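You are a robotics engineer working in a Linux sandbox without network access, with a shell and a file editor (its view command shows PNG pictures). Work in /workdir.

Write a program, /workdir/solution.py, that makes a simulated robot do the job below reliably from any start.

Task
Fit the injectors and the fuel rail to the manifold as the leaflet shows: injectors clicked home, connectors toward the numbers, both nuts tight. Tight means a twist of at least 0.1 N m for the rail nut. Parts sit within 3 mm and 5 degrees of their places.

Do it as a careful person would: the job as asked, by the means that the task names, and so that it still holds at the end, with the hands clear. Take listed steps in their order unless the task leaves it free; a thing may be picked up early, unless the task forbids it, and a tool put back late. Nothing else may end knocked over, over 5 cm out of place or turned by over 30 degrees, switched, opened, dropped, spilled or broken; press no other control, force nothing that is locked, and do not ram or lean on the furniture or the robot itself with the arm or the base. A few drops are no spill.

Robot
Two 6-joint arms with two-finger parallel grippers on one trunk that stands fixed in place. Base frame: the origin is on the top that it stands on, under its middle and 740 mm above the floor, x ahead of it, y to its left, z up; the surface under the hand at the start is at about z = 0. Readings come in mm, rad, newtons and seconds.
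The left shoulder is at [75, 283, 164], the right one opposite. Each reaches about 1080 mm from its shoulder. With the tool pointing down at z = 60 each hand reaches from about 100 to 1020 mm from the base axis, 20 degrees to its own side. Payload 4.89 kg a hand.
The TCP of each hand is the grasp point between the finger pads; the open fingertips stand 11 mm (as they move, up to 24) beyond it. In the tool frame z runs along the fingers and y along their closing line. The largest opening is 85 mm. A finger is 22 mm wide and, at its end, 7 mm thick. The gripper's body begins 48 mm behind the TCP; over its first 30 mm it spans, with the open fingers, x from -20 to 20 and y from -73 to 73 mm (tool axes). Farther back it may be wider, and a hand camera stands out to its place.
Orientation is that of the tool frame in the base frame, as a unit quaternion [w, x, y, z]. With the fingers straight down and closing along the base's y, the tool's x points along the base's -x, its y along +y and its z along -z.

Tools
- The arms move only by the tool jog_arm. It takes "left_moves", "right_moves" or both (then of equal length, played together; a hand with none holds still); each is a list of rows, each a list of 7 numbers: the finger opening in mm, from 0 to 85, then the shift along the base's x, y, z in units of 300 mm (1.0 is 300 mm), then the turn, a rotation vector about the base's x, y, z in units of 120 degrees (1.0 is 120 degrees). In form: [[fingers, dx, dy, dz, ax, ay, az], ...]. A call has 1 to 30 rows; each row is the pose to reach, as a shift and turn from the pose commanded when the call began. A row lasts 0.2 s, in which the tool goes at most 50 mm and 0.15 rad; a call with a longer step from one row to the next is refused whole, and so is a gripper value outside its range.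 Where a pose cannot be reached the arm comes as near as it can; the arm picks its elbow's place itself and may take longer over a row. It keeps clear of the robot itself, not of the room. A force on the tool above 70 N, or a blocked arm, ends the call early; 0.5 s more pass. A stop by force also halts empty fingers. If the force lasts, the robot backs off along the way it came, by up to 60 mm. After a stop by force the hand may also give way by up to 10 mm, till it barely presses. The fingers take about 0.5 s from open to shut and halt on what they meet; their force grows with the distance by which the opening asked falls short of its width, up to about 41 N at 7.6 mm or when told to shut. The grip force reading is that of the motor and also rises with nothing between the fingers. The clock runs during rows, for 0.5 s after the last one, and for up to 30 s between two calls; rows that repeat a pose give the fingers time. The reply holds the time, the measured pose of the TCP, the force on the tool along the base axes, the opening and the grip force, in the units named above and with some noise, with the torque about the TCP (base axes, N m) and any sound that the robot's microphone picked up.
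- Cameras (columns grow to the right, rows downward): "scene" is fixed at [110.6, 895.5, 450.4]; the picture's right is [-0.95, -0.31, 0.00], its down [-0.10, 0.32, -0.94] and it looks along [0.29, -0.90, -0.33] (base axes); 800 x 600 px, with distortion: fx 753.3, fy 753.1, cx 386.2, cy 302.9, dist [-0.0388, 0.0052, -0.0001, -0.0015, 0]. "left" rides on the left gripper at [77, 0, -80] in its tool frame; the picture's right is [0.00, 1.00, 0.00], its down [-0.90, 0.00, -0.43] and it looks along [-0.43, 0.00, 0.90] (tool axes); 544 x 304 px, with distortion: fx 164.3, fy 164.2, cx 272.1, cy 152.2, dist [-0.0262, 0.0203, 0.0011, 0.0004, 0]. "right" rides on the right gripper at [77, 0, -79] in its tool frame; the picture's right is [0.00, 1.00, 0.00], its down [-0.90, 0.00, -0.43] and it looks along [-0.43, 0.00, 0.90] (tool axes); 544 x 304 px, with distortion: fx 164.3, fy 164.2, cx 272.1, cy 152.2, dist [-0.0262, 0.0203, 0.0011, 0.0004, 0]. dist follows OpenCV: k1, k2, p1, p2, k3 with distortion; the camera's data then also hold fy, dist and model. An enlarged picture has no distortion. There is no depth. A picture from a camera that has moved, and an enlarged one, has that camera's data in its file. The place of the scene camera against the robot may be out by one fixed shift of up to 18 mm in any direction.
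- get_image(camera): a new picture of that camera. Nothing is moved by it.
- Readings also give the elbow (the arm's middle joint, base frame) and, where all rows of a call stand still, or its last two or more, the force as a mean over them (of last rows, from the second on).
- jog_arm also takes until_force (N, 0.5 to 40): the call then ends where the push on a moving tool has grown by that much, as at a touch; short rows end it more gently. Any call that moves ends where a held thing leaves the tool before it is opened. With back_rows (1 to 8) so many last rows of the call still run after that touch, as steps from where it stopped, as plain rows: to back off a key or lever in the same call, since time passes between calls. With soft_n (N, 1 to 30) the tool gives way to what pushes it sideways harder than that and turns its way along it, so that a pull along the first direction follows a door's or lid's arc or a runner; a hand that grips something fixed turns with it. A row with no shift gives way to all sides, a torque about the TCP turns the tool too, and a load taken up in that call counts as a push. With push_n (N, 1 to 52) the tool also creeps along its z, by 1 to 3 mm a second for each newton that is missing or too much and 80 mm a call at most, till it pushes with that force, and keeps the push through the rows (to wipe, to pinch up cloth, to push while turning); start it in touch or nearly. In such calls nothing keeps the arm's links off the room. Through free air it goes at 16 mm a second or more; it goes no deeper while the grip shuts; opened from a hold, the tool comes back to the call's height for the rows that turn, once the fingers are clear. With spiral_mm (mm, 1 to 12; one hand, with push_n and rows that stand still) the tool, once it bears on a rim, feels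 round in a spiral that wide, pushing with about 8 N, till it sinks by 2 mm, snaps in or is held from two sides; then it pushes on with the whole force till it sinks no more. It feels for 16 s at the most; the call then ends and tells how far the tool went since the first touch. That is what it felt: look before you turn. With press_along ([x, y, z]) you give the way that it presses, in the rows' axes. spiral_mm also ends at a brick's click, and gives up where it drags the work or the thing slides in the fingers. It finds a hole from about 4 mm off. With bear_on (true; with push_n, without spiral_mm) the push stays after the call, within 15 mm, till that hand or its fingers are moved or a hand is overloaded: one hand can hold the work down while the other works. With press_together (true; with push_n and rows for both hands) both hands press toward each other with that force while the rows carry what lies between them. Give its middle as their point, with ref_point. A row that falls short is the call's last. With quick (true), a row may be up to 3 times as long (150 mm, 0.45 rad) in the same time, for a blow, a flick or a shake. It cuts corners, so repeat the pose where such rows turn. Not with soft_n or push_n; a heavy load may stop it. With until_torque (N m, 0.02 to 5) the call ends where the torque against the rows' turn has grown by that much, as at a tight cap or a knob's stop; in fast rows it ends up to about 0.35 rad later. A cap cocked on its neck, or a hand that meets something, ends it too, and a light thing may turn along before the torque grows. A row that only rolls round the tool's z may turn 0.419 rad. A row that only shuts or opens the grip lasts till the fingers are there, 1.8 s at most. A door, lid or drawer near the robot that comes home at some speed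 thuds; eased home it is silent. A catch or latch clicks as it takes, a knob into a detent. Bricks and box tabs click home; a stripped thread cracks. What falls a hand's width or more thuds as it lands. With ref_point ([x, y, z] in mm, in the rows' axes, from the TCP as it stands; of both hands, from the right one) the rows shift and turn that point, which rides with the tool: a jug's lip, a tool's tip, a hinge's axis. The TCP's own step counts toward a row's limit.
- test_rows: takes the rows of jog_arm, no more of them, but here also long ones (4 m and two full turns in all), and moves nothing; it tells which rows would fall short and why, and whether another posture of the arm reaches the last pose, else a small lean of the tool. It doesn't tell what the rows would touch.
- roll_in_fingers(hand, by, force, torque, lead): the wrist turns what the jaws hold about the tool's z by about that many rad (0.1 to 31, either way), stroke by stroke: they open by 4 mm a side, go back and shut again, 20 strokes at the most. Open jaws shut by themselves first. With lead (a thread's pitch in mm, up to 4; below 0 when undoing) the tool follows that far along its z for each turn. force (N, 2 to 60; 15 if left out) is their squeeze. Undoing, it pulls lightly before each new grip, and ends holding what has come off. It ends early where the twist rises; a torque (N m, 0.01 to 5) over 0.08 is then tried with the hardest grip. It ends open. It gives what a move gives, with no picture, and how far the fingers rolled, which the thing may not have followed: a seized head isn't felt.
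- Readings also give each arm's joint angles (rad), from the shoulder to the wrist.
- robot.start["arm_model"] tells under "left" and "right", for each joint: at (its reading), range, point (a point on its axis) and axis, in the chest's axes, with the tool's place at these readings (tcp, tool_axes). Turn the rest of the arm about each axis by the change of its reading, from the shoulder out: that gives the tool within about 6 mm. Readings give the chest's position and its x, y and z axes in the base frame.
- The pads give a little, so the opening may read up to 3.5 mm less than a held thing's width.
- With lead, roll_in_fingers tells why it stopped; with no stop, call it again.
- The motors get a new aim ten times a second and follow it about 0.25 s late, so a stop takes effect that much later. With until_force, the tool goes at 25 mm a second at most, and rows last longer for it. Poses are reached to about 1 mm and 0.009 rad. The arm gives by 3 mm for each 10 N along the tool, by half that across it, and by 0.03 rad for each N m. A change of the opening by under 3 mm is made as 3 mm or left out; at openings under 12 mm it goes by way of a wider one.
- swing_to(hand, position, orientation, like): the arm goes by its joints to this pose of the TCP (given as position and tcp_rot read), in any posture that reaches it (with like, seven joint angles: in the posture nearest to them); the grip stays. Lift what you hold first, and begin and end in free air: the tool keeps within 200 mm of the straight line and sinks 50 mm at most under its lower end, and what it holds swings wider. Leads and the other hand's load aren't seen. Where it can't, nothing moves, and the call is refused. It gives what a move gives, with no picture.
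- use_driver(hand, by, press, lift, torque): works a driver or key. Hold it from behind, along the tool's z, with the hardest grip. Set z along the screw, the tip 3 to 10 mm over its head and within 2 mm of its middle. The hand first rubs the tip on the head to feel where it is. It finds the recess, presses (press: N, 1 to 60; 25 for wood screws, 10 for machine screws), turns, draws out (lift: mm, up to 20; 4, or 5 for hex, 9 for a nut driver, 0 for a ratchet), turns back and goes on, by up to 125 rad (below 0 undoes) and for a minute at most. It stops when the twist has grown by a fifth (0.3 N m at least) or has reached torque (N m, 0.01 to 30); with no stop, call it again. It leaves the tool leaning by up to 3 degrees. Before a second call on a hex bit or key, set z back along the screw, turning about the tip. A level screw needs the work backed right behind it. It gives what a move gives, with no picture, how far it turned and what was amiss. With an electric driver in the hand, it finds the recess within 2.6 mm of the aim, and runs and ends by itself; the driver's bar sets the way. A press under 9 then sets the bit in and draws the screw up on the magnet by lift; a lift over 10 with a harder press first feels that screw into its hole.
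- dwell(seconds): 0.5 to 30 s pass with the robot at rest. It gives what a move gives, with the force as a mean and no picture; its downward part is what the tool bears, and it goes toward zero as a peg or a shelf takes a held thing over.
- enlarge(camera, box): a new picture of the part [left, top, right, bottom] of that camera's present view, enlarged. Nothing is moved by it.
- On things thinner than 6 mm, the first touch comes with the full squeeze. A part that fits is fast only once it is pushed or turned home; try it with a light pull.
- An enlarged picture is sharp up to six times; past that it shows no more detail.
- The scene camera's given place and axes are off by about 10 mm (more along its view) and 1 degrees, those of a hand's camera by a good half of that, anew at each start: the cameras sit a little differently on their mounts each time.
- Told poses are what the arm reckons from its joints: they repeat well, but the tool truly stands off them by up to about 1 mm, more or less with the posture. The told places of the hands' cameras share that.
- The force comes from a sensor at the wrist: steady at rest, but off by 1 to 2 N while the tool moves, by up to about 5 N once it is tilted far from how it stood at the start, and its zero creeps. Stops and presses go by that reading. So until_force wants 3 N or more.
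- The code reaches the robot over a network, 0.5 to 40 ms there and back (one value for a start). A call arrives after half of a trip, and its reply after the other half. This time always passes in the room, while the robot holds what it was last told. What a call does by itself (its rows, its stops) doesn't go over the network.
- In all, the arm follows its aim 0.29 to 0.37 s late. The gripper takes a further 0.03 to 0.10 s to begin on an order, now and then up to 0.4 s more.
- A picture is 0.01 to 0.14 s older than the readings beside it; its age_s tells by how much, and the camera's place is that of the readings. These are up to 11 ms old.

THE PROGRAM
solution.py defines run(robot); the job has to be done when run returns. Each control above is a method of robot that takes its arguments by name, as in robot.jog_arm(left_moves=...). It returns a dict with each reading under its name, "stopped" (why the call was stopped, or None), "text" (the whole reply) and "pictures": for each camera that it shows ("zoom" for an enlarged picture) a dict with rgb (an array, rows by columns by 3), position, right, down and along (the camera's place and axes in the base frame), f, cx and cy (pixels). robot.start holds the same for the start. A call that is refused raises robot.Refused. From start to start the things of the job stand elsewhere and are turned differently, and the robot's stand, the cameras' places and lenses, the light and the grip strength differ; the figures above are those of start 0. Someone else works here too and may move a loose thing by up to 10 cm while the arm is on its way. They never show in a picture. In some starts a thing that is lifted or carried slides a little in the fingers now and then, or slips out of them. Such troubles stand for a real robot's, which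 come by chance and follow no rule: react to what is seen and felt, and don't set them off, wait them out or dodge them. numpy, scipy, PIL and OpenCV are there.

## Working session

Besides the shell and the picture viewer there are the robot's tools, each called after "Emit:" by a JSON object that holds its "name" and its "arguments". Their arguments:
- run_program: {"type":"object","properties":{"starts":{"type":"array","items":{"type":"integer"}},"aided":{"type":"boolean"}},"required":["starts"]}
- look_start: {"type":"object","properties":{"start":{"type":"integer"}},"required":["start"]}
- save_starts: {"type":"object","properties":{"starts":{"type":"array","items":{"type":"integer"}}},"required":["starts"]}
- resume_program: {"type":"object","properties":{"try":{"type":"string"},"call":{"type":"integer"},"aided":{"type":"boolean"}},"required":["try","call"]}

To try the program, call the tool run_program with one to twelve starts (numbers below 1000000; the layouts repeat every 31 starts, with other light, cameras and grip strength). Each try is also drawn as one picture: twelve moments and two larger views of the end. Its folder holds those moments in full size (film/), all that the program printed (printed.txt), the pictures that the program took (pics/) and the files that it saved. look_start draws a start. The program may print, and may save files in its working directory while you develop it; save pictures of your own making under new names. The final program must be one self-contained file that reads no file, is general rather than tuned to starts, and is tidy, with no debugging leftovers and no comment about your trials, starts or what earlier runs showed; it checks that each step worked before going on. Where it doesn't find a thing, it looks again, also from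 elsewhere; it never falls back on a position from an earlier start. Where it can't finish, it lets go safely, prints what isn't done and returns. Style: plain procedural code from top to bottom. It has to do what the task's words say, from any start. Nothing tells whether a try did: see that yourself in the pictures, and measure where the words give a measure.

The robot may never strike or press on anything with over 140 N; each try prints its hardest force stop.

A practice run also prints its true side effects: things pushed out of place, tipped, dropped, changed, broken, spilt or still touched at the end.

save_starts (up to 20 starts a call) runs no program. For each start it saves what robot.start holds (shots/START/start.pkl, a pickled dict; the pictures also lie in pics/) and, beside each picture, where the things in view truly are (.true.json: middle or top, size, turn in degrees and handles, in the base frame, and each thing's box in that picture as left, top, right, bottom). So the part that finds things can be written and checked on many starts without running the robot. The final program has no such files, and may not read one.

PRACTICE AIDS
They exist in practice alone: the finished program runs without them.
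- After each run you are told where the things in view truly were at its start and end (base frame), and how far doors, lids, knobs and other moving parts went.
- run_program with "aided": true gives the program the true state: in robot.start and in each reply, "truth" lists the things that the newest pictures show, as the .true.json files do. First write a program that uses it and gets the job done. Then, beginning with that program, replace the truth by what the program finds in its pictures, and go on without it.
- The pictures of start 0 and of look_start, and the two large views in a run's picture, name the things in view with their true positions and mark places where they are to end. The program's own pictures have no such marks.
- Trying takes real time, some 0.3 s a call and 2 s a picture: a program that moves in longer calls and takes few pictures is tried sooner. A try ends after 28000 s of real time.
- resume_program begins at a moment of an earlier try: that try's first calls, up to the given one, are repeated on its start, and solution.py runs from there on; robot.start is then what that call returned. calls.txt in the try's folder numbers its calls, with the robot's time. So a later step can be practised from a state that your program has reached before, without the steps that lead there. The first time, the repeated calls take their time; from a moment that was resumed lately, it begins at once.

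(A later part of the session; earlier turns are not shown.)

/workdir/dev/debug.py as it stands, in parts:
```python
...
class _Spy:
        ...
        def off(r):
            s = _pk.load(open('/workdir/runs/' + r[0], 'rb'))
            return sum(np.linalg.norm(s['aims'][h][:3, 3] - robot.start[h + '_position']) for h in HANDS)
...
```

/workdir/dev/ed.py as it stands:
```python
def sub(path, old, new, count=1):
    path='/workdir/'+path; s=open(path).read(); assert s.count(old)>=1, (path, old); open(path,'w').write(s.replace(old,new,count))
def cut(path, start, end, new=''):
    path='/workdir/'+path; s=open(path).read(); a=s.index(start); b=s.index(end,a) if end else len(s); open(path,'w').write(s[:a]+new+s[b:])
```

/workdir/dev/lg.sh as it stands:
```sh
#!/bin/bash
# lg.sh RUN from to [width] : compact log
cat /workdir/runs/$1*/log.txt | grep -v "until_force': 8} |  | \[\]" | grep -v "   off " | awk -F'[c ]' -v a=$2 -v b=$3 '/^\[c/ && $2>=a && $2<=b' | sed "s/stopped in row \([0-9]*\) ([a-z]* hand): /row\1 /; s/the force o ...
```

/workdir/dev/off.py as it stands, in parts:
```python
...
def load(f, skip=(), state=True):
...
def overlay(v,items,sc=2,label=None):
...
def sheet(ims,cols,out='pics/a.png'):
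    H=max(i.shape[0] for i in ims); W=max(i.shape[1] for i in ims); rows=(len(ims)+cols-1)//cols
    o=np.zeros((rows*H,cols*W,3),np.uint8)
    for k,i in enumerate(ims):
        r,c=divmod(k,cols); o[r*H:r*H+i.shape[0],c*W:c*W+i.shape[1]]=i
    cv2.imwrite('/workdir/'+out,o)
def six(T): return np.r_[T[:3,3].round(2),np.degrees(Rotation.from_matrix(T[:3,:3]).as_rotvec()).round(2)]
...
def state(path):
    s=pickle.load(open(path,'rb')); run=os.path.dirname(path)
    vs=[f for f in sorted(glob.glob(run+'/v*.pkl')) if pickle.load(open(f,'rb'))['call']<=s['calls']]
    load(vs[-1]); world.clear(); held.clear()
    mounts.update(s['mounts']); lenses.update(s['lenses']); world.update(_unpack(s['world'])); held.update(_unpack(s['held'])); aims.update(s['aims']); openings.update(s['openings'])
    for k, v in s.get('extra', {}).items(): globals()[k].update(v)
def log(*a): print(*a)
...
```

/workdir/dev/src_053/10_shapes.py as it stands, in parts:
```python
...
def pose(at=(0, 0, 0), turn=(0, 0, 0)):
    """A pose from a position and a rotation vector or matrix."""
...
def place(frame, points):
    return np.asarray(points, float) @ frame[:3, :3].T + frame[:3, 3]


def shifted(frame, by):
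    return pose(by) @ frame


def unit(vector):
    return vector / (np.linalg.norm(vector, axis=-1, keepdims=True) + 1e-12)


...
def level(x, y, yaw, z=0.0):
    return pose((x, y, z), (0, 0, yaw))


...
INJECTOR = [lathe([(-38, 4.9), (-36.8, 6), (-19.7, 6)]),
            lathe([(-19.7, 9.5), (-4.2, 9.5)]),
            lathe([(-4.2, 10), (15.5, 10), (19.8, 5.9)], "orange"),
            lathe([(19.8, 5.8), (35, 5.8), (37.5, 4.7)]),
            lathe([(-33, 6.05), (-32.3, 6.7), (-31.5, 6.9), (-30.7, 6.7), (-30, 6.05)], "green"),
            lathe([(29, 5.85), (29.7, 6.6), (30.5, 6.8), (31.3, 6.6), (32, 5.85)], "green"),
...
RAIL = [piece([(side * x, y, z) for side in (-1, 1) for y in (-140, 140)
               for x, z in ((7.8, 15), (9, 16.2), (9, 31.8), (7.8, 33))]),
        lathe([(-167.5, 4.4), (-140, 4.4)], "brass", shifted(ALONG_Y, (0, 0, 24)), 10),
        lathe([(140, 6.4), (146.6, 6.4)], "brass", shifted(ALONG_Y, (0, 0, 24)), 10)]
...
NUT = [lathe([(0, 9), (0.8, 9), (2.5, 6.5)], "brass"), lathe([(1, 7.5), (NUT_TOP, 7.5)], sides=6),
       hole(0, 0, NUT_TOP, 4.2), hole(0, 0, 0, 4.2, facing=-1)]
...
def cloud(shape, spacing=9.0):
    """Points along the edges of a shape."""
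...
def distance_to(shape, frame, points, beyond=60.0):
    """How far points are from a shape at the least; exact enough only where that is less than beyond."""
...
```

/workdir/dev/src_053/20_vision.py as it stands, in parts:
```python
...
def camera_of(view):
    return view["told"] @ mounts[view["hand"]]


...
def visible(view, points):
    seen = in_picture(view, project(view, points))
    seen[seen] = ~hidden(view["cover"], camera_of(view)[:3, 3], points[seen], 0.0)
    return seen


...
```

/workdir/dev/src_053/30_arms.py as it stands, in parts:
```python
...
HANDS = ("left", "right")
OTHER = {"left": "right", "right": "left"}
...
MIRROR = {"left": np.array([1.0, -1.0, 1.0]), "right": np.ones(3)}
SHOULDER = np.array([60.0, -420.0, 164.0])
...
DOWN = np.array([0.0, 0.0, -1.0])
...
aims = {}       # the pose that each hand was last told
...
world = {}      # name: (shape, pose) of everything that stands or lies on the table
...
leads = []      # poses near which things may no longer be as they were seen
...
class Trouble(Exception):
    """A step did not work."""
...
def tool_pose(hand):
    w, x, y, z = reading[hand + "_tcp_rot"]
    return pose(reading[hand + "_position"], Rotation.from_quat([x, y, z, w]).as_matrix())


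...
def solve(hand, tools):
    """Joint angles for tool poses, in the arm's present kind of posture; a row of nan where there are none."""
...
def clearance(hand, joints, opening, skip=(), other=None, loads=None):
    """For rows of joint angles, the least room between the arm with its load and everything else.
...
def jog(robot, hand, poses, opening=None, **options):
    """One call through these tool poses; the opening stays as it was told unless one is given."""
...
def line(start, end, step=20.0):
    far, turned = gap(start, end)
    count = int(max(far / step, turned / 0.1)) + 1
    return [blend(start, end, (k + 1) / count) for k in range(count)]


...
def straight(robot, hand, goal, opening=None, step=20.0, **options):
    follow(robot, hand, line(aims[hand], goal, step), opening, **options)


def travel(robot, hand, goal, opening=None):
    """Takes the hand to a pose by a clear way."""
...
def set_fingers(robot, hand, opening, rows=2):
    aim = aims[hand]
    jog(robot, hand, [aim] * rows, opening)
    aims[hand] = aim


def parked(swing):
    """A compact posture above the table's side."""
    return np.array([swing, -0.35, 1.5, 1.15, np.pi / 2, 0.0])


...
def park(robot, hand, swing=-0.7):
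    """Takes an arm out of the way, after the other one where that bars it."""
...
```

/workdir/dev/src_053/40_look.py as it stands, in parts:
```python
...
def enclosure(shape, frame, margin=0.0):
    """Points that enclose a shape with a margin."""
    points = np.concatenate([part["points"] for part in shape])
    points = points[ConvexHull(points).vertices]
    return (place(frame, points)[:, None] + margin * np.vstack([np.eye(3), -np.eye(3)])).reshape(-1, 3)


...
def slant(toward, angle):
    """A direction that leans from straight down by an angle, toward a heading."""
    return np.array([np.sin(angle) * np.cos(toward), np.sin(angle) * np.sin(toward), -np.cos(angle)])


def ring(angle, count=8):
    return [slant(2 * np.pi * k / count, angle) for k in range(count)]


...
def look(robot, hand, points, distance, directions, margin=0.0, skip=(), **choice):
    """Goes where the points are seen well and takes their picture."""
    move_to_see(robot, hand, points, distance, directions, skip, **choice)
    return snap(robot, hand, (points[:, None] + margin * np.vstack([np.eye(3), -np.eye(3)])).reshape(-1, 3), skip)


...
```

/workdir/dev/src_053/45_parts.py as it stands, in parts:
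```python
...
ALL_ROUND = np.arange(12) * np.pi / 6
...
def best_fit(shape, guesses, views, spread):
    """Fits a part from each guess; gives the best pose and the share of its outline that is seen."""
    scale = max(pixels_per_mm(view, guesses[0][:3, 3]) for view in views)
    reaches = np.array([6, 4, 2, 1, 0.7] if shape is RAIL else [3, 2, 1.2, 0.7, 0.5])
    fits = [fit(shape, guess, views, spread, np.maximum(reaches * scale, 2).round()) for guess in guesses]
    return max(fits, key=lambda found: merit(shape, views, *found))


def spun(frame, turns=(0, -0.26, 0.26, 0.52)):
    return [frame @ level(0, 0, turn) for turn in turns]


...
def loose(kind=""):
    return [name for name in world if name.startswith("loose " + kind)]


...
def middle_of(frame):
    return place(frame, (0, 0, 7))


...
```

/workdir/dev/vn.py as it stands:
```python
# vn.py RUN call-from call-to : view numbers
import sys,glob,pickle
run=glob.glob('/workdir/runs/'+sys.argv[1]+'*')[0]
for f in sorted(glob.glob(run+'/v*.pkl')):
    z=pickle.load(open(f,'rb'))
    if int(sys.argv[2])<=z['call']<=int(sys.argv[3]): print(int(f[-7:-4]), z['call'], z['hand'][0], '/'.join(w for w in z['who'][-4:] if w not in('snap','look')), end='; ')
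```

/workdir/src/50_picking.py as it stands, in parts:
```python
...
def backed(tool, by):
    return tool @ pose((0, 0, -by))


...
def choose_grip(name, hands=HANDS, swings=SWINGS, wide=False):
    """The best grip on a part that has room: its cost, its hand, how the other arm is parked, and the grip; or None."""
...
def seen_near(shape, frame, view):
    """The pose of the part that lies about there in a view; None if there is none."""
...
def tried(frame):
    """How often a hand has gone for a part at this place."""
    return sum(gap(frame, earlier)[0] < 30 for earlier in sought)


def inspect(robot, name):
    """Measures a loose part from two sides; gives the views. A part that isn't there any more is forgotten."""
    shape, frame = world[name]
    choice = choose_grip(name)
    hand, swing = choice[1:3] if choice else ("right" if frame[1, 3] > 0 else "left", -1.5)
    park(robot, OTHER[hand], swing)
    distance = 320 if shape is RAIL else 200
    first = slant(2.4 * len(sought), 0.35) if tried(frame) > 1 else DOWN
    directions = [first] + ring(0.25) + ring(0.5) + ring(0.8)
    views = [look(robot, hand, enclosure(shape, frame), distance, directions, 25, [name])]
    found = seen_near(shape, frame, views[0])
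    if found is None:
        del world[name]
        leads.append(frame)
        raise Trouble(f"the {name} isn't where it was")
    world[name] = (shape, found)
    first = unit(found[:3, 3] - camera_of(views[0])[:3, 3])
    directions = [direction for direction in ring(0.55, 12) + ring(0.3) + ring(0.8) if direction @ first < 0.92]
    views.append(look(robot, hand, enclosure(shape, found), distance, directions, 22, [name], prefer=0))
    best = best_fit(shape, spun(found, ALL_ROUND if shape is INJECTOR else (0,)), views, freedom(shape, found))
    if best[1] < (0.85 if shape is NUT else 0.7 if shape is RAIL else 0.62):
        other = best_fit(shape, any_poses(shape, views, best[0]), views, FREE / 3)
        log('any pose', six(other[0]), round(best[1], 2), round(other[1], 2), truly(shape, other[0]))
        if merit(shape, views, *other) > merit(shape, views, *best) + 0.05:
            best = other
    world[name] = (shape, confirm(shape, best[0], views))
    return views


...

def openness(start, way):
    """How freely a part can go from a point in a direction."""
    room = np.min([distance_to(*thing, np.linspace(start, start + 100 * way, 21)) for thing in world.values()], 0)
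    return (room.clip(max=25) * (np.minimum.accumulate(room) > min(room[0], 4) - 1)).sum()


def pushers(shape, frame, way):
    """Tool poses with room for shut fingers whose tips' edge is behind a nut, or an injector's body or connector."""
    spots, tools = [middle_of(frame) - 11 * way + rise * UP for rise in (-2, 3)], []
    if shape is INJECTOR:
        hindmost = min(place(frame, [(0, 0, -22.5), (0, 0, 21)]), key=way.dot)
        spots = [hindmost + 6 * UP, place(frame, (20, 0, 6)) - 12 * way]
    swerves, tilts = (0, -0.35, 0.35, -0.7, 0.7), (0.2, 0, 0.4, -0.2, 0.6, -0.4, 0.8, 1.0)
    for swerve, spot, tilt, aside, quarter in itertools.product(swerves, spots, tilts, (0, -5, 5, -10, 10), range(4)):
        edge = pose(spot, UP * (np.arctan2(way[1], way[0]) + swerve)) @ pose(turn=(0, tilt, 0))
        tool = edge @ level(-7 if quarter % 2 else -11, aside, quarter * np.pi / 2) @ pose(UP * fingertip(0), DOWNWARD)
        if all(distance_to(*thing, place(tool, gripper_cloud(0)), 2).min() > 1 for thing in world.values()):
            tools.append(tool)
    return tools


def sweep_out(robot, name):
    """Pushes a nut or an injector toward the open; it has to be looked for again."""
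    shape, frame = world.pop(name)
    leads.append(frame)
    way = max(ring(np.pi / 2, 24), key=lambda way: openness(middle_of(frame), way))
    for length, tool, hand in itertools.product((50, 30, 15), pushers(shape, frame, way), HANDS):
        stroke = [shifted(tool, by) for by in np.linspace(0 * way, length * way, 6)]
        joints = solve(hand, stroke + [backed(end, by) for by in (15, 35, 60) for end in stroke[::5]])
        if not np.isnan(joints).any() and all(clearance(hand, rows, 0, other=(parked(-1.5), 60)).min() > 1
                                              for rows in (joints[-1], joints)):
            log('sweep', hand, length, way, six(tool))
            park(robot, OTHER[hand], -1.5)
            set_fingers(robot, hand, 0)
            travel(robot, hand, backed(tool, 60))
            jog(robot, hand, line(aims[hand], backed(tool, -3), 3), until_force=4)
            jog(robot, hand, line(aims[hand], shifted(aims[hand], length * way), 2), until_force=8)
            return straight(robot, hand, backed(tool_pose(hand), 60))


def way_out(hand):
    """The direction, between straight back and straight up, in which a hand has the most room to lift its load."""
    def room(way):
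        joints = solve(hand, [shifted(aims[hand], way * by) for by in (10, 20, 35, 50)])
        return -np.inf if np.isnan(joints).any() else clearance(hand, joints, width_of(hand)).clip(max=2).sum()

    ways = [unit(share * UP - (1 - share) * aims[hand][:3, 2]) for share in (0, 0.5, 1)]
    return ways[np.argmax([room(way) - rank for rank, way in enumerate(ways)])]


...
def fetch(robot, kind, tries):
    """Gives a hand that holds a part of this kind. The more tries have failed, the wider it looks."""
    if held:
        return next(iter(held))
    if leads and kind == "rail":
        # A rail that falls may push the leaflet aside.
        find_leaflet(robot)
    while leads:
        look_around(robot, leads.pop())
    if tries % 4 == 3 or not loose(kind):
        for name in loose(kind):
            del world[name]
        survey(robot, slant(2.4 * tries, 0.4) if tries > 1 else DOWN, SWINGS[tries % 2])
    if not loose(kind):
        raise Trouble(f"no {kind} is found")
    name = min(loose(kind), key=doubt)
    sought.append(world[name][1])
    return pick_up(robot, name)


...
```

```bash
cd /workdir; for r in 310024 117 148 210 241; do echo == $r; dev/lg.sh 060_start$r 160 270 190 | grep -E "sweep|confirm|TROUBLE|grip|way out|until_force': [48]|any pose" | head -16; done
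```

```text
== 310024
[c172 t367] any pose [ 200.96 461.94 9.58 44.52 -101.89 -105.86] 0.07 0.76 
[c172 t367] confirm [ 200.95 461.95 9.53 44.59 -101.83 -105.96] 0.76 0.76 [ 0.01 -0.05 0.01 -0.05 -0.01 -0.09] 
[c172 t367] sweep left 15 [-0.97 -0.26 -0. ] [233.63 455.21 33.13 172.07 22.65 -34.88]
[c177 t399] jog_arm left {'until_force': 4} | row21 FORCE | [] [234.6, 455.6, 35.5] F [-0.6, -0.3, -0.9] M [0.1, 0.03, -0.03] op 0.0 32.1
[c179 t407] TROUBLE the fourth injector there is no room to grip the loose injector 5
[c187 t430] TROUBLE the fourth injector the loose injector 4 isn't where it was
[c193 t440] TROUBLE the fourth injector the loose injector 6 isn't where it was
[c220 t530] confirm [ 186.88 458.73 10.45 49.11 -96.83 -101.24] 0.82 0.83 [ 0.01 -0.06 0. 0.05 0.02 0.92] 
[c220 t530] sweep left 15 [-0.97 -0.26 -0. ] [221.46 453.95 34. 172.07 22.65 -34.88]
[c224 t552] jog_arm left {'until_force': 4} | row22 FORCE | [] [222.2, 453.5, 35.4] F [-1.6, -0.2, -0.3] M [0.1, -0.1, -0.04] op 0.0 22.0
[c226 t561] TROUBLE the fourth injector there is no room to grip the loose injector 13
[c255 t651] confirm [170.92 454.4 9.35 54.16 -90.19 -93.64] 0.75 0.73 [ 0. -0.01 -0. 0. -0.01 -0.02] 
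[c255 t651] sweep left 50 [-0.5 0.87 -0. ] [193.11 458.96 33.96 122.33 -10.82 -5.91]
[c260 t672] jog_arm left {'until_force': 4} | row21 FORCE | [] [193.3, 461.0, 36.1] F [-1.3, 0.8, -1.5] M [-0.22, -0.05, 0.19] op 0.0 31.3
[c262 t684] TROUBLE the fourth injector there is no room to grip the loose injector 14
== 117
[c172 t380] confirm [ 200.26 461.54 9.43 44.38 -101.67 -105.98] 0.79 0.77 [ 0. -0. -0. -0. 0. 0.09] 
[c172 t380] sweep left 15 [-0.97 -0.26 -0. ] [232.94 454.81 32.98 172.07 22.65 -34.88]
[c178 t408] jog_arm left {'until_force': 4} | row22 FORCE | [] [234.0, 455.2, 36.3] F [0.3, 0.4, -0.3] M [-0.06, 0.08, 0.02] op 0.0 31.5
[c180 t417] TROUBLE the fourth injector there is no room to grip the loose injector 5
[c188 t441] TROUBLE the fourth injector the loose injector 4 isn't where it was
[c215 t523] confirm [ 185.92 459.02 9.54 48.5 -97.6 -101.72] 0.75 0.72 [ 0. -0.02 0.01 -0.01 -0. -0.02] 
[c215 t523] sweep left 15 [-0.97 -0.26 -0. ] [220.26 453.97 33.14 172.07 22.65 -34.88]
[c220 t549] jog_arm left {'until_force': 4} | row22 FORCE | [] [221.0, 453.5, 35.9] F [0.2, -0.1, -0.6] M [-0.04, 0.07, 0.01] op 0.0 20.4
[c222 t558] TROUBLE the fourth injector there is no room to grip the loose injector 12
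[c252 t656] confirm [172.13 456.86 10.11 50.45 -94.69 -97.49] 0.83 0.85 [ 0.02 -0.04 -0.01 0.03 0.03 0.17] 
[c252 t656] TROUBLE the fourth injector there is no room to grip the loose injector 15
[c258 t689] TROUBLE the fourth injector the loose injector 14 isn't where it was
== 148
[c170 t355] confirm [ 201.04 461.9 10.12 45.03 -101.67 -106.42] 0.85 0.8 [ 0.04 -0.12 0.03 0.04 -0. 0.3 ] 
[c174 t379] confirm [ 200.96 462.14 10.55 45.34 -101.68 -106.32] 0.82 0.73 [-0.14 0.42 0.23 0.11 0.16 -0.14] 
[c174 t379] grip right 0.1 21.4 [ -1.5 15.54 22.15 36.95 -33.56 90.16] 26
[c176 t382] jog_arm right {'until_force': 8} | | ["right hand out of reach, approached as far as the arm can: row 10 (row 10: the arm would meet the robot's body; short by 6.0 mm and 0.0 rad
[c177 t385] jog_arm right {'until_force': 8} | | ["right hand out of reach, approached as far as the arm can: row 1 (row 1: the arm would meet the robot's body; short by 6.0 mm and 0.0 rad)"
[c177 t386] TROUBLE the fourth injector the right hand stopped short: None
[c182 t402] confirm [ 200.24 462.96 9.33 44.64 -101.57 -106.01] 0.72 0.69 [ 0. -0.01 0. -0. 0. -0.02] 
[c182 t402] sweep left 50 [ 1. 0. -0.] [ 190.46 478.43 41.49 -0. -145.62 -0. ]
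[c187 t428] jog_arm left {'until_force': 4} | row22 FORCE | [] [189.7, 479.2, 41.8] F [-0.3, 1.2, 2.7] M [-0.12, -0.11, 0.12] op 0.0 36.6
[c189 t440] TROUBLE the fourth injector there is no room to grip the loose injector 6
[c199 t473] confirm [ 250.69 461.77 9.97 45.63 -101.52 -106.11] 0.82 0.83 [ 0. -0.02 0. 0.04 0.01 0.08] 
[c201 t484] confirm [ 250.54 461.49 9.82 45.5 -101.61 -105.94] 0.78 0.62 [ 0.32 -0.12 -0.11 0.08 0.01 0.17] 
[c201 t484] grip left -0.7 13.9 [ -9.56 20.09 32.1 50.4 79.65 -50.05] 26
[c204 t490] way out [0.25 0.23 0.94] [0.25 0.23 0.94]
[c210 t506] TROUBLE the fourth injector the injector can't be passed on as it is held
[c233 t563] confirm [389.91 421.63 9.94 -5.88 124.49 125.49] 0.82 0.77 [-0. -0. 0.02 0. -0.01 0.24] 
== 210
[c172 t380] confirm [ 200.89 461.32 9.38 43.33 -101.94 -104.91] 0.74 0.78 [ 0. -0.02 0.01 -0.01 0. -0.05] 
[c172 t380] sweep left 50 [ 1. 0. -0.] [ 191.12 476.79 41.45 -0. -145.62 -0. ]
[c176 t397] jog_arm left {'until_force': 4} | row22 FORCE | [] [192.1, 476.7, 43.8] F [-1.3, 0.7, 1.3] M [-0.08, -0.21, 0.12] op 0.0 32.8
[c178 t409] TROUBLE the fourth injector there is no room to grip the loose injector 4
[c188 t445] confirm [ 248.8 459.74 9.57 29.3 -100.92 -92.81] 0.78 0.75 [ 0. 0.07 -0.02 0. -0.02 -0.35] 
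[c190 t455] confirm [ 248.93 459.85 9.77 30.27 -100.83 -93.73] 0.78 0.79 [-0.11 0.23 -0.02 -0.15 -0.06 -1.13] 
[c190 t455] grip right 0.1 13.4 [ 3.59 17.85 27.52 51.74 -63.16 66. ] 26
[c193 t463] way out [ 0.09 -0.09 0.99] [ 0.17 -0.18 0.97]
[c199 t479] TROUBLE the fourth injector the injector can't be passed on as it is held
[c205 t505] confirm [386.55 420.85 10.38 -5.37 124.12 125.67] 0.82 0.81 [ 0. -0.02 -0. 0.02 0. 0.15] 
[c207 t509] confirm [386.5 420.89 10.44 -6.38 123.67 125.25] 0.81 0.81 [ 0.05 0.06 0.04 -0.02 0.07 -0.89] 
[c207 t509] grip left -0.7 0.6 [ -1.65 16.56 -16.79 74. -67.01 73.08] 32
[c210 t515] way out [-0. -0. 1.] [-0. -0. 1.]
[c242 t577] confirm [ 433.81 -309.25 0. 0. -0. -18.53] 0.87 0.88 [-0. -0. 0. 0. -0. 0.] 
[c244 t580] confirm [ 433.81 -309.13 0. 0. -0. -18.56] 0.85 0.76 [-0.04 0.11 0. 0. -0. -0.03] 
[c244 t580] grip right -0.7 0.5 [ 0. 0. 35.17 127.28 -127.28 0. ] 40
== 241
[c173 t380] confirm [ 201.36 461.89 9.74 44.42 -101.66 -106.06] 0.75 0.75 [-0. 0.02 -0.01 0.02 0. 0.09] 
[c173 t380] sweep left 50 [ 1. 0. -0.] [ 191.62 477.39 41.92 -0. -145.62 -0. ]
[c177 t398] jog_arm left {'until_force': 4} | row21 FORCE | [] [193.2, 477.3, 44.9] F [-0.6, -0.5, 1.0] M [0.08, -0.11, 0.0] op 0.0 38.0
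[c179 t410] TROUBLE the fourth injector there is no room to grip the loose injector 5
[c187 t432] TROUBLE the fourth injector the loose injector 4 isn't where it was
[c216 t515] confirm [ 206.38 461.22 9.63 47.37 -100.38 -106.55] 0.74 0.7 [ 0. 0.01 -0.01 0.06 0.01 0.05] 
[c218 t525] confirm [ 206.54 461.06 10.36 47.01 -100.37 -106.32] 0.76 0.84 [-0.1 0.72 -0.22 -0.03 0.02 0.36] 
[c218 t525] grip right 0.1 18.9 [ -2.18 19.54 21.59 51.66 -46.22 85.83] 19
[c221 t532] jog_arm right {'until_force': 8} | | ["right hand out of reach, approached as far as the arm can: row 1 (row 1: the arm would meet the robot's body; short by 3.0 mm and 0.0 rad)"
[c222 t534] way out [ 0. -0. 1.] [ 0.33 -0.35 0.88]
[c228 t549] TROUBLE the fourth injector the injector can't be passed on as it is held
[c252 t617] confirm [390.31 420.62 9.67 -4.56 125.12 125.43] 0.76 0.79 [ 0.01 -0.07 -0.02 0.28 0.04 0.74] 
[c254 t621] confirm [390.36 420.78 9.71 -5.18 124.81 125.24] 0.73 0.69 [-0.06 0.04 0.15 -0.06 0.05 -0.52] 
[c254 t621] grip left -0.7 0.4 [ -1.33 16.59 -16.94 66.03 71.53 -65.81] 32
[c257 t627] way out [-0. 0. 1.] [0. 0. 1.]
```

```bash
cd /workdir && python3 dev/vn.py 060_start310024 160 260; echo; python3 dev/vn.py 060_start117 160 300; ls runs/060_start310024/state* runs/060_start117/state* | tr '\n' ' '
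```

```text
57 160 r fit_injector/measure/both_views; 58 166 l fit_injector/check_seated/both_views; 59 167 r fit_injector/check_seated/both_views; 60 170 l pick_up/inspect; 61 172 l pick_up/inspect; 62 184 r look_around/scan; 63 187 r pick_up/inspect; 64 190 r look_around/scan; 65 193 r pick_up/inspect; 66 196 r look_around/scan; 67 200 l survey/scan; 68 202 l survey/scan; 69 204 l survey/scan; 70 206 l survey/scan; 71 209 r survey/scan; 72 211 r survey/scan; 73 213 r survey/scan; 74 215 r survey/scan; 75 218 l pick_up/inspect; 76 220 l pick_up/inspect; 77 231 r look_around/scan; 78 235 l survey/scan; 79 237 l survey/scan; 80 239 l survey/scan; 81 241 l survey/scan; 82 244 r survey/scan; 83 246 r survey/scan; 84 248 r survey/scan; 85 250 r survey/scan; 86 253 l pick_up/inspect; 87 255 l pick_up/inspect; 
58 166 l fit_injector/check_seated/both_views; 59 167 r fit_injector/check_seated/both_views; 60 170 l pick_up/inspect; 61 172 l pick_up/inspect; 62 185 r look_around/scan; 63 188 r pick_up/inspect; 64 191 r look_around/scan; 65 195 l survey/scan; 66 197 l survey/scan; 67 199 l survey/scan; 68 201 l survey/scan; 69 204 r survey/scan; 70 206 r survey/scan; 71 208 r survey/scan; 72 210 r survey/scan; 73 213 l pick_up/inspect; 74 215 l pick_up/inspect; 75 227 r look_around/scan; 76 232 l survey/scan; 77 234 l survey/scan; 78 236 l survey/scan; 79 238 l survey/scan; 80 241 r survey/scan; 81 243 r survey/scan; 82 245 r survey/scan; 83 247 r survey/scan; 84 250 l pick_up/inspect; 85 252 l pick_up/inspect; 86 255 r look_around/scan; 87 258 r pick_up/inspect; 88 261 r look_around/scan; 89 265 l survey/scan; 90 267 l survey/scan; 91 269 l survey/scan; 92 271 l survey/scan; 93 274 r survey/scan; 94 276 r survey/scan; 95 278 r survey/scan; 96 280 r survey/scan; 97 282 r pick_up/inspect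; 98 284 r look_around/scan; 99 287 r pick_up/inspect; 100 290 r look_around/scan; 101 294 l survey/scan; 102 296 l survey/scan; 103 298 l survey/scan; 104 300 l survey/scan; runs/060_start117/state0055.pkl runs/060_start117/state0089.pkl runs/060_start117/state0129.pkl runs/060_start117/state0167.pkl runs/060_start117/state0180.pkl runs/060_start117/state0188.pkl runs/060_start117/state0222.pkl runs/060_start117/state0252.pkl runs/060_start117/state0258.pkl runs/060_start117/state0282.pkl runs/060_start117/state0287.pkl runs/060_start117/state0311.pkl runs/060_start117/state0317.pkl runs/060_start117/state0341.pkl runs/060_start117/state0343.pkl runs/060_start117/state0369.pkl runs/060_start117/state0372.pkl runs/060_start117/state0394.pkl runs/060_start117/state0398.pkl runs/060_start117/state0421.pkl runs/060_start117/state0422.pkl runs/060_start310024/state0056.pkl runs/060_start310024/state0091.pkl runs/060_start310024/state0130.pkl runs/060_start310024/state0167.pkl runs/060_start310024/state0179.pkl runs/060_start310024/state0187.pkl runs/060_start310024/state0193.pkl runs/060_start310024/state0226.pkl runs/060_start310024/state0262.pkl runs/060_start310024/state0289.pkl runs/060_start310024/state0290.pkl runs/060_start310024/state0312.pkl runs/060_start310024/state0334.pkl runs/060_start310024/state0335.pkl runs/060_start310024/state0357.pkl runs/060_start310024/state0358.pkl runs/060_start310024/state0381.pkl runs/060_start310024/state0382.pkl 
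```

```bash
cd /workdir && python3 - <<'EOF'
exec(open('dev/ed.py').read())
P='src/50_picking.py'
cut(P,'def inspect(robot, name):','    best = best_fit(shape, spun(found, ALL_ROUND','''def two_views(robot, hand, name):
    """Pictures of a loose part from two sides; none if its place is seen to be empty."""
    shape, frame = world[name]
    distance = 320 if shape is RAIL else 200
    first = slant(2.4 * len(sought), 0.35) if tried(frame) > 1 else DOWN
    directions = [first] + ring(0.25) + ring(0.5) + ring(0.8)
    view = look(robot, hand, enclosure(shape, frame), distance, directions, 25, [name])
    found = seen_near(shape, frame, view)
    if found is None:
        if visible(view, enclosure(shape, frame)).mean() < 0.5:
            raise Trouble(f"the {name} is hidden")
        return []
    world[name] = (shape, found)
    first = unit(found[:3, 3] - camera_of(view)[:3, 3])
    directions = [direction for direction in ring(0.55, 12) + ring(0.3) + ring(0.8) if direction @ first < 0.92]
    return [view, look(robot, hand, enclosure(shape, found), distance, directions, 22, [name], prefer=0)]


def inspect(robot, name):
    """Measures a loose part, best with the hand that is to grip it; gives the views. One that is gone is forgotten."""
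    choice, views = choose_grip(name), []
    far = "right" if world[name][1][1, 3] > 0 else "left"
    stands = [(far, -1.5), (OTHER[far], -0.7), (far, 0.1), (far, -2.2)]
    for hand, swing in [choice[1:3]] + stands if choice else stands:
        with contextlib.suppress(Trouble):
            log('stand', hand, swing)
            park(robot, OTHER[hand], swing)
            views = two_views(robot, hand, name)
            break
    shape, found = world[name]
    if not views:
        del world[name]
        leads.append(found)
        raise Trouble(f"the {name} isn't where it was")
''')
cut(P,'def openness(start, way):','def pushers(','''def openness(start, way):
    """How freely a part can go from a point in a direction, without coming closer to an arm's base."""
    points = np.linspace(start, start + 100 * way, 21)
    room = np.min([distance_to(*thing, points) for thing in world.values()], 0)
    away = np.min([np.linalg.norm((points * MIRROR[hand] - SHOULDER)[:, :2], axis=1) for hand in HANDS], 0) / 200
    passable = (room > min(room[0], 4) - 1) & (away >= min(away[0], 1))
    return (room.clip(max=25) * away.clip(max=1) * np.minimum.accumulate(passable)).sum()


''')
cut(P,'def sweep_out(robot, name):','def way_out(','''def choose_sweep(shape, frame):
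    """The hand, the tool pose and the stroke with which a part can be pushed toward the open; None if it can't."""
    ways = np.array(ring(np.pi / 2, 24))
    rooms = np.array([openness(middle_of(frame), way) for way in ways])
    for way in ways[np.argsort(-rooms)[:min(8, (rooms > 0.4 * rooms.max()).sum())]]:
        for length, tool, hand in itertools.product((50, 30, 15), pushers(shape, frame, way), HANDS):
            stroke = [shifted(tool, by) for by in np.linspace(0 * way, length * way, 6)]
            joints = solve(hand, stroke + [backed(end, by) for by in (15, 35, 60) for end in stroke[::5]])
            if not np.isnan(joints).any() and all(clearance(hand, rows, 0, other=(parked(-1.5), 60)).min() > 1
                                                  for rows in (joints[-1], joints)):
                return hand, tool, length * way
    return None


def sweep_out(robot, name):
    """Pushes a nut or an injector toward the open; it has to be looked for again."""
    shape, frame = world.pop(name)
    leads.append(frame)
    sweep = choose_sweep(shape, frame)
    if sweep:
        hand, tool, stroke = sweep
        log('sweep', hand, stroke, six(tool))
        park(robot, OTHER[hand], -1.5)
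        set_fingers(robot, hand, 0)
        travel(robot, hand, backed(tool, 60))
        jog(robot, hand, line(aims[hand], backed(tool, -3), 3), until_force=4)
        jog(robot, hand, line(aims[hand], shifted(aims[hand], stroke), 2), until_force=8)
        straight(robot, hand, backed(tool_pose(hand), 60))


''')
sub(P,'SWINGS[tries % 2])','SWINGS[(tries + tries // 4) % 2])')
EOF
cat > dev/t44.py <<'EOF'
exec(open('/workdir/dev/off.py').read())
import time
from multiprocessing import Pool
state('/workdir/runs/060_start310024/state0167.pkl')
for n in loose('injector'): del world[n]
def P6(v): return pose(v[:3],np.radians(v[3:]))
cases=[(True,INJECTOR,P6(np.array(v))) for v in ([200.95,461.95,9.53,44.59,-101.83,-105.96],[186.88,458.73,10.45,49.11,-96.83,-101.24],[170.92,454.4,9.35,54.16,-90.19,-93.64],[172.13,456.86,10.11,50.45,-94.69,-97.49])]
rng=np.random.default_rng(1); L=P6(np.array([0,0,9.53,44.59,-101.83,-105.96]))
while len(cases)<int(sys.argv[1]):
    r,a=rng.uniform(95,175),rng.uniform(-1.7,1.2); sh=INJECTOR if len(cases)%3 else NUT
    F=level(60+r*np.cos(a),420+r*np.sin(a),rng.uniform(0,6.28))@(L if sh is INJECTOR else np.eye(4))
    if np.linalg.norm(place(F,cloud(sh))[:,:2]-(60,420),axis=1).min()>79: cases.append((False,sh,F))
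rack=world['rack']
def job(k):
    with_rack,sh,F=cases[k]; world.pop('rack',None)
    if with_rack: world['rack']=rack
    world['loose x']=(sh,F); t=time.time(); c=choose_grip('loose x'); del world['loose x']; t1=time.time()-t
    d=F[:2,3]-(60,420); head=f"{k} {'inj' if sh is INJECTOR else 'nut'} r{np.linalg.norm(d):.0f} a{np.degrees(np.arctan2(d[1],d[0])):.0f}"
    if c and not with_rack: return f"{head} grip {c[1]} {c[2]} {c[0]:.1f} {t1:.0f}s"
    s=choose_sweep(sh,F)
    return f"{head} {'G' if c else '-'} sweep {s and (s[0],*s[1:-2],s[-1].round(), round(np.linalg.norm(d+s[-1][:2])))} {t1:.0f}+{time.time()-t-t1:.0f}s"
with Pool(min(8,os.cpu_count())) as p:
    for l in p.imap(job,range(len(cases))): print(l,flush=True)
EOF
nproc; OMP_NUM_THREADS=1 OPENBLAS_NUM_THREADS=1 timeout 560 python3 dev/t44.py 40
```

```text
2
0 inj r147 a17 - sweep ('left', array([50.,  0., -0.]), 196) 7+2s
1 inj r133 a17 - sweep ('left', array([13., 48., -0.]), 165) 10+2s
2 inj r116 a17 - sweep ('left', array([13., 48., -0.]), 149) 8+3s
3 inj r118 a18 - sweep ('left', array([13., 48., -0.]), 151) 9+3s
4 inj r136 a61 grip left -0.7 22.6 5s
5 inj r171 a-46 grip right -2.2 6.7 5s
6 nut r161 a-29 grip right -2.2 1.7 0s
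7 inj r97 a28 - sweep ('left', array([25., 43., -0.]), 142) 17+3s
8 inj r121 a34 grip left -0.7 4.4 0s
9 nut r131 a-75 grip right -1.5 1.7 0s
10 inj r111 a-54 - sweep ('left', array([ 25., -43.,  -0.]), 161) 32+6s
11 inj r117 a-17 grip right 0.1 4.5 2s
12 nut r172 a23 grip left -0.7 2.3 0s
13 inj r117 a-71 grip right -2.2 2.4 0s
14 inj r136 a-78 grip right -2.2 13.2 28s
15 nut r157 a4 grip right 0.1 1.6 0s
16 inj r100 a9 - sweep ('left', array([ 48., -13.,  -0.]), 147) 12+2s
17 inj r142 a-54 grip right -2.2 1.9 0s
18 nut r136 a-13 grip right 0.1 2.4 1s
19 inj r158 a-66 grip right -2.2 0.9 0s
20 inj r164 a48 grip left -0.7 7.0 1s
21 nut r117 a-96 grip right -1.5 3.4 2s
22 inj r153 a41 grip left -0.7 3.5 0s
23 inj r112 a9 - sweep ('left', array([ 48., -13.,  -0.]), 159) 11+3s
24 nut r172 a-72 grip right -2.2 0.9 0s
25 inj r167 a-27 grip right 0.1 5.0 3s
26 inj r161 a50 grip left -0.7 12.7 2s
27 nut r115 a30 grip left -0.7 7.7 7s
28 inj r162 a-87 grip right -1.5 0.8 0s
29 inj r108 a-35 grip right 0.1 22.1 20s
30 nut r150 a-68 grip right -1.5 1.7 0s
31 inj r103 a8 grip right 0.1 23.4 21s
32 inj r153 a11 grip right 0.1 9.6 9s
33 nut r164 a8 grip right 0.1 2.1 0s
34 inj r122 a-7 grip right 0.1 3.2 1s
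35 inj r175 a-57 grip right -2.2 0.9 0s
36 nut r101 a-55 - sweep None 31+243s
37 inj r151 a-76 grip right -1.5 6.2 4s
38 inj r129 a13 grip right 0.1 13.5 8s
39 nut r142 a42 grip left -0.7 2.4 0s
```

```bash
cd /workdir && python3 - <<'EOF'
exec(open('dev/ed.py').read())
P='src/50_picking.py'
sub(P,'''        jog(robot, hand, line(aims[hand], shifted(aims[hand], stroke), 2), until_force=8)
''','''        if not jog(robot, hand, line(aims[hand], shifted(aims[hand], stroke), 2), until_force=8)["stopped"]:
            world[name] = (shape, shifted(frame, stroke))
''')
EOF
dev/rr.sh "060_start310024:226:the fourth injector:the fourth injector" "060_start117:167:the fourth injector:the fourth injector" "060_start310024:262:the fourth injector:the fourth injector"
```

```text
2161 solution.py
```

Emit:
{"name": "resume_program", "arguments": {"try": "060_start310024", "call": 262}}

```text
start 310024: the program ran to its end; ended at 2320 s after 472 calls; force stops 0; side effects: none; picture: runs/061_start310024/film.png
truly, at the start (base frame, mm): fuel rail middle [449.0, -326.0, 17.0], turned -109.0 degrees; orange injector middle [176.0, 135.0, 10.0], turned 161.0 degrees; orange injector middle [379.0, 145.0, 9.0], turned -5.0 degrees; orange injector middle [80.0, 165.0, 9.0], turned 70.0 degrees; rail nut middle [405.0, -137.0, 7.0], turned -27.0 degrees; rail nut middle [17.0, -102.0, 7.0], turned 45.0 degrees; fuel rail leaflet middle [520.0, 150.0, 133.0], turned -95.0 degrees
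truly, at the end (base frame, mm): fuel rail middle [449.0, -326.0, 17.0], turned -109.0 degrees; orange injector middle [228.0, 194.0, 72.0], turned -90.0 degrees; orange injector middle [228.0, 118.0, 72.0], turned -90.0 degrees; orange injector middle [156.0, 444.0, 9.0], turned -114.0 degrees; orange injector middle [228.0, 42.0, 72.0], turned -90.0 degrees; rail nut middle [405.0, -137.0, 7.0], turned -27.0 degrees; rail nut middle [17.0, -102.0, 7.0], turned 45.0 degrees
the fourth injector: there is no room to grip the loose injector 364
the fourth injector: the loose injector 364 isn't where it was
the fourth injector: there is no room to grip the loose injector 365
the fourth injector: the loose injector 365 isn't where it was
the fourth injector: there is no room to grip the loose injector 366
the fourth injector: the loose injector 366 isn't where it was
the fourth injector: there is no room to grip the loose injector 367
the fourth injector: the loose injector 367 isn't where it was
the fourth injector: the loose injector 368 isn't where it was
the fourth injector: there is no room to grip the loose injector 369
the fourth injector: there is no room to grip the loose injector 370
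the fourth injector: there is no room to grip the loose injector 370
the fourth injector: the loose injector 370 isn't where it was
the fourth injector: there is no room to grip the loose injector 371
the fourth injector: there is no room to grip the loose injector 372
the fourth injector: the loose injector 372 isn't where it was
the fourth injector: the loose injector 373 isn't where it was
the fourth injector: there is no room to grip the loose injector 374
the fourth injector: the loose injector 375 isn't where it was
the fourth injector: there is no room to grip the loose injector 376
Not done: the fourth injector
```

Emit:
{"name": "resume_program", "arguments": {"try": "060_start117", "call": 167}}

```text
start 117: the program ran to its end; ended at 618 s after 92 calls; force stops 0; side effects: none; picture: runs/062_start117/film.png
truly, at the start (base frame, mm): fuel rail middle [449.0, -326.0, 17.0], turned -109.0 degrees; orange injector middle [176.0, 135.0, 10.0], turned 161.0 degrees; orange injector middle [379.0, 145.0, 9.0], turned -5.0 degrees; orange injector middle [196.0, 456.0, 9.0], turned -137.0 degrees; orange injector middle [80.0, 165.0, 9.0], turned 70.0 degrees; rail nut middle [405.0, -137.0, 7.0], turned -27.0 degrees; rail nut middle [17.0, -102.0, 7.0], turned 45.0 degrees; fuel rail leaflet middle [520.0, 150.0, 133.0], turned -95.0 degrees
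truly, at the end (base frame, mm): fuel rail middle [449.0, -326.0, 17.0], turned -109.0 degrees; orange injector middle [228.0, 194.0, 72.0], turned -91.0 degrees; orange injector middle [228.0, 118.0, 72.0], turned -90.0 degrees; orange injector middle [228.0, -34.0, 72.0], turned -90.0 degrees; orange injector middle [228.0, 42.0, 72.0], turned -90.0 degrees; rail nut middle [405.0, -137.0, 7.0], turned -27.0 degrees; rail nut middle [17.0, -102.0, 7.0], turned 45.0 degrees
the fourth injector: there is no room to grip the loose injector 5
the fourth injector: the injector can't be passed on as it is held
Done.
```

```bash
cd /workdir; cat runs/061_start310024/log.txt | awk -F'[c ]' '/^\[c/ && $2>=262 && $2<=420' | grep -E "sweep|confirm|TROUBLE|grip|stand|until_force': [48]|reach" | sed -E "s/stopped in row ([0-9]+)[^|]*/row\1 /; s/  */ /g; s/out of reach, approached as far as the arm can//" | cut -c1-260 | head -40; python3 dev/vn.py 061_start310024 262 420
```

```text
[c289 t751 r461] stand right -1.5
[c291 t784 r479] stand left -0.7
[c297 t801 r492] confirm [168.97 453.89 10.42 55.04 -89.07 -93.4 ] 0.8 0.88 [ 0.01 -0.03 -0.01 0.02 0.01 0.54] 
[c297 t801 r505] sweep left [12.94 48.3 -0. ] [191.46 455.63 37.78 129.03 -40.75 -17.23]
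[c301 t825 r519] jog_arm left {'until_force': 4} | row22 | [] [192.4, 456.2, 38.6] F [-2.2, 0.0, -1.4] M [-0.07, -0.06, 0.18] op 0.0 31.4
[c302 t830 r523] jog_arm left {'until_force': 8} | | [] [205.0, 504.5, 38.6] F [-1.9, 0.3, -2.1] M [-0.13, -0.02, 0.16] op 0.0 31.9
[c303 t836 r524] TROUBLE the fourth injector there is no room to grip the loose injector 364
[c308 t850 r540] stand left -0.7
[c311 t866 r549] TROUBLE the fourth injector the loose injector 364 isn't where it was
[c334 t922 r606] stand right -1.5
[c336 t948 r621] stand left -0.7
[c342 t965 r633] confirm [167.48 453.33 10.06 57.75 -88.58 -94.71] 0.86 0.86 [ 0.01 -0.03 0.01 0.06 0.01 0.21] 
[c342 t965 r644] sweep left [12.94 48.3 -0. ] [190.02 455.16 37.57 129.03 -40.75 -17.23]
[c347 t987 r658] jog_arm left {'until_force': 4} | row22 | [] [190.5, 455.8, 39.0] F [-2.1, 0.9, -1.3] M [-0.15, -0.07, 0.22] op 0.0 34.7
[c348 t992 r662] jog_arm left {'until_force': 8} | | [] [203.8, 504.1, 38.5] F [-1.9, -1.0, -2.0] M [-0.01, -0.05, 0.09] op 0.0 34.8
[c349 t999 r662] TROUBLE the fourth injector there is no room to grip the loose injector 365
[c354 t1012 r677] stand left -0.7
[c357 t1027 r685] TROUBLE the fourth injector the loose injector 365 isn't where it was
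[c379 t1074 r737] stand right -1.5
[c380 t1074 r747] jog_arm left {} | | ['left hand : row 3 (row 3: the arm would meet the other arm; short by 8.0 mm and 0.017 rad)'] [332.4, 621.9, 481.0] F [-1.1, 1.2, 0.7] M [-0.15, -0.12, -0.03] op 60.0 0.0
[c384 t1106 r753] stand left -0.7
[c390 t1122 r765] confirm [167.22 453.24 10.21 57.8 -88.53 -95.08] 0.86 0.9 [-0. 0.01 0. 0.05 0.02 -0.05] 
[c390 t1122 r776] sweep left [12.94 48.3 -0. ] [189.72 455.02 37.67 129.03 -40.75 -17.23]
[c395 t1145 r791] jog_arm left {'until_force': 4} | row21 | [] [190.2, 455.5, 38.7] F [-1.9, 0.7, -1.1] M [-0.16, -0.02, 0.18] op 0.0 34.4
[c396 t1150 r795] jog_arm left {'until_force': 8} | | [] [203.7, 504.1, 38.6] F [-2.7, -0.4, -1.0] M [0.01, -0.15, 0.18] op 0.0 34.3
[c397 t1157 r796] TROUBLE the fourth injector there is no room to grip the loose injector 366
[c402 t1171 r812] stand left -0.7
[c405 t1186 r821] TROUBLE the fourth injector the loose injector 366 isn't where it was
1 267 r look_around/scan; 2 272 l survey/scan; 3 275 l survey/scan; 4 277 l survey/scan; 5 279 l survey/scan; 6 283 r survey/scan; 7 285 r survey/scan; 8 287 r survey/scan; 9 289 r survey/scan; 10 291 r inspect/two_views; 11 295 l inspect/two_views; 12 297 l inspect/two_views; 13 308 r look_around/scan; 14 311 l inspect/two_views; 15 314 r look_around/scan; 16 319 l survey/scan; 17 321 l survey/scan; 18 323 l survey/scan; 19 325 l survey/scan; 20 328 r survey/scan; 21 330 r survey/scan; 22 332 r survey/scan; 23 334 r survey/scan; 24 336 r inspect/two_views; 25 340 l inspect/two_views; 26 342 l inspect/two_views; 27 354 r look_around/scan; 28 357 l inspect/two_views; 29 360 r look_around/scan; 30 364 l survey/scan; 31 366 l survey/scan; 32 368 l survey/scan; 33 370 l survey/scan; 34 373 r survey/scan; 35 375 r survey/scan; 36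 377 r survey/scan; 37 379 r survey/scan; 38 384 r inspect/two_views; 39 388 l inspect/two_views; 40 390 l inspect/two_views; 41 402 r look_around/scan; 42 405 l inspect/two_views; 43 408 r look_around/scan; 44 412 l survey/scan; 45 414 l survey/scan; 46 416 l survey/scan; 47 418 l survey/scan; 
```

```bash
cd /workdir && python3 - <<'EOF'
exec(open('/workdir/dev/off.py').read())
ims=[]
for n in (9,10,11,12,13,14):
    v=load(f'/workdir/runs/061_start310024/v{n:03d}.pkl'); ims.append(overlay(v,[],0.9,f"{n} c{v['z']['call']}"))
sheet(ims,3)
EOF
```

```text
(no output)
```

View /workdir/pics/a.png

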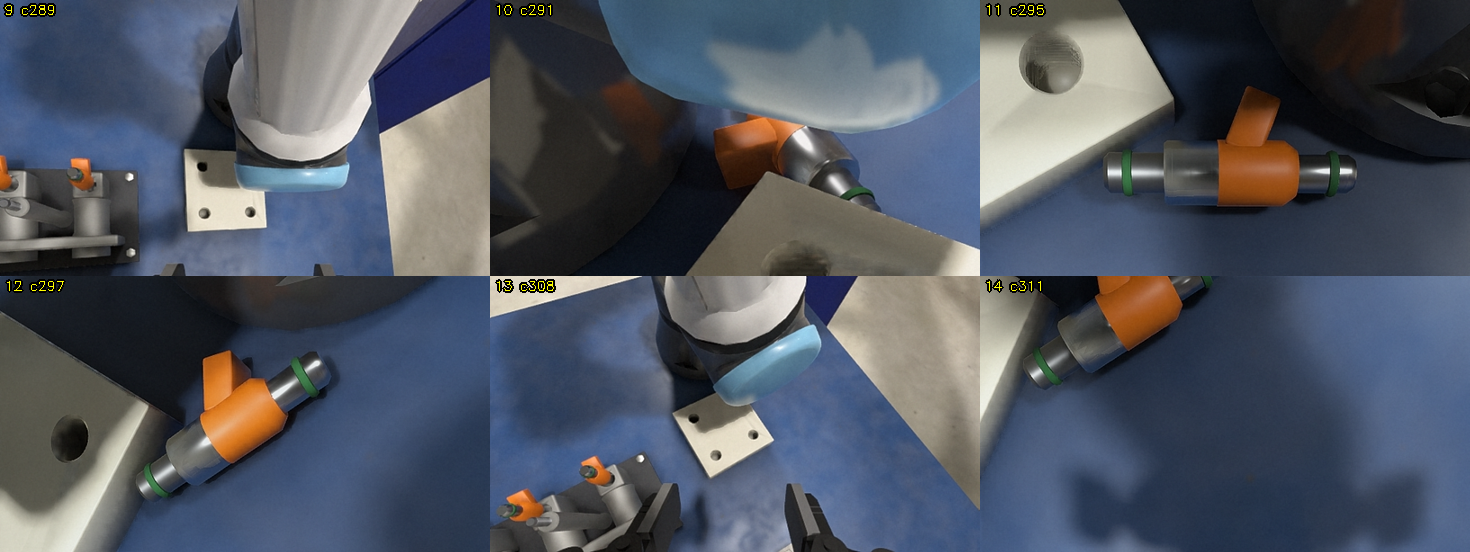

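```bash
cd /workdir && cat > solution.py <<'EOF'
import numpy as np
def run(robot):
    rows = [[0, 12.94 * k / 20 / 300, 48.3 * k / 20 / 300, 0, 0, 0, 0] for k in [0, 0, 0] + list(range(1, 21))]
    try:
        r = robot.jog_arm(left_moves=rows, push_n=5, press_along=[0, 0, -1], until_force=15)
    except robot.Refused as e:
        print("refused", e)
        r = robot.jog_arm(left_moves=rows, push_n=5, press_along=[0, 0, -1], soft_n=10)
    print([l for l in r["text"].splitlines() if not l.startswith(("right", "chest"))])
    robot.jog_arm(left_moves=[[0, 0, 0.05, 0.1, 0, 0, 0]])
    robot.get_image(camera="left")
EOF
```

```text
(no output)
```

Emit:
{"name": "resume_program", "arguments": {"try": "061_start310024", "call": 301}}

```text
start 310024: the program ran to its end; ended at 835 s after 3 calls; force stops 0; side effects: none; picture: runs/063_start310024/film.png
truly, at the start (base frame, mm): fuel rail middle [449.0, -326.0, 17.0], turned -109.0 degrees; orange injector middle [176.0, 135.0, 10.0], turned 161.0 degrees; orange injector middle [379.0, 145.0, 9.0], turned -5.0 degrees; orange injector middle [80.0, 165.0, 9.0], turned 70.0 degrees; rail nut middle [405.0, -137.0, 7.0], turned -27.0 degrees; rail nut middle [17.0, -102.0, 7.0], turned 45.0 degrees; fuel rail leaflet middle [520.0, 150.0, 133.0], turned -95.0 degrees
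truly, at the end (base frame, mm): fuel rail middle [449.0, -326.0, 17.0], turned -109.0 degrees; orange injector middle [228.0, 194.0, 72.0], turned -90.0 degrees; orange injector middle [228.0, 118.0, 72.0], turned -90.0 degrees; orange injector middle [158.0, 443.0, 9.0], turned -113.0 degrees; orange injector middle [228.0, 42.0, 72.0], turned -90.0 degrees; rail nut middle [405.0, -137.0, 7.0], turned -27.0 degrees; rail nut middle [17.0, -102.0, 7.0], turned 45.0 degrees
['t: 834.6', 'left_position: [203.0, 496.7, 20.2]', 'left_tcp_rot: [0.374, 0.877, -0.279, -0.118]', 'left_ft_force: [-2.1, 0.6, -1.9]', 'left_moment: [-0.12, -0.04, 0.2]', 'left_opening: 0.0', 'left_grip_force: 31.6', 'left_joint angles: [-1.155, 0.038, 0.0, 2.531, 1.773, 1.712, 1.429]', 'left_elbow: [72.9, 431.8, 589.0]', "left joints allow a turn about the tool's z of: [4.363, -1.571]", "stopped in row 22 (left hand): the force on the tool changed by as much as was asked; the commanded pose now lies on the row's line, as far along as the tool got"]
```

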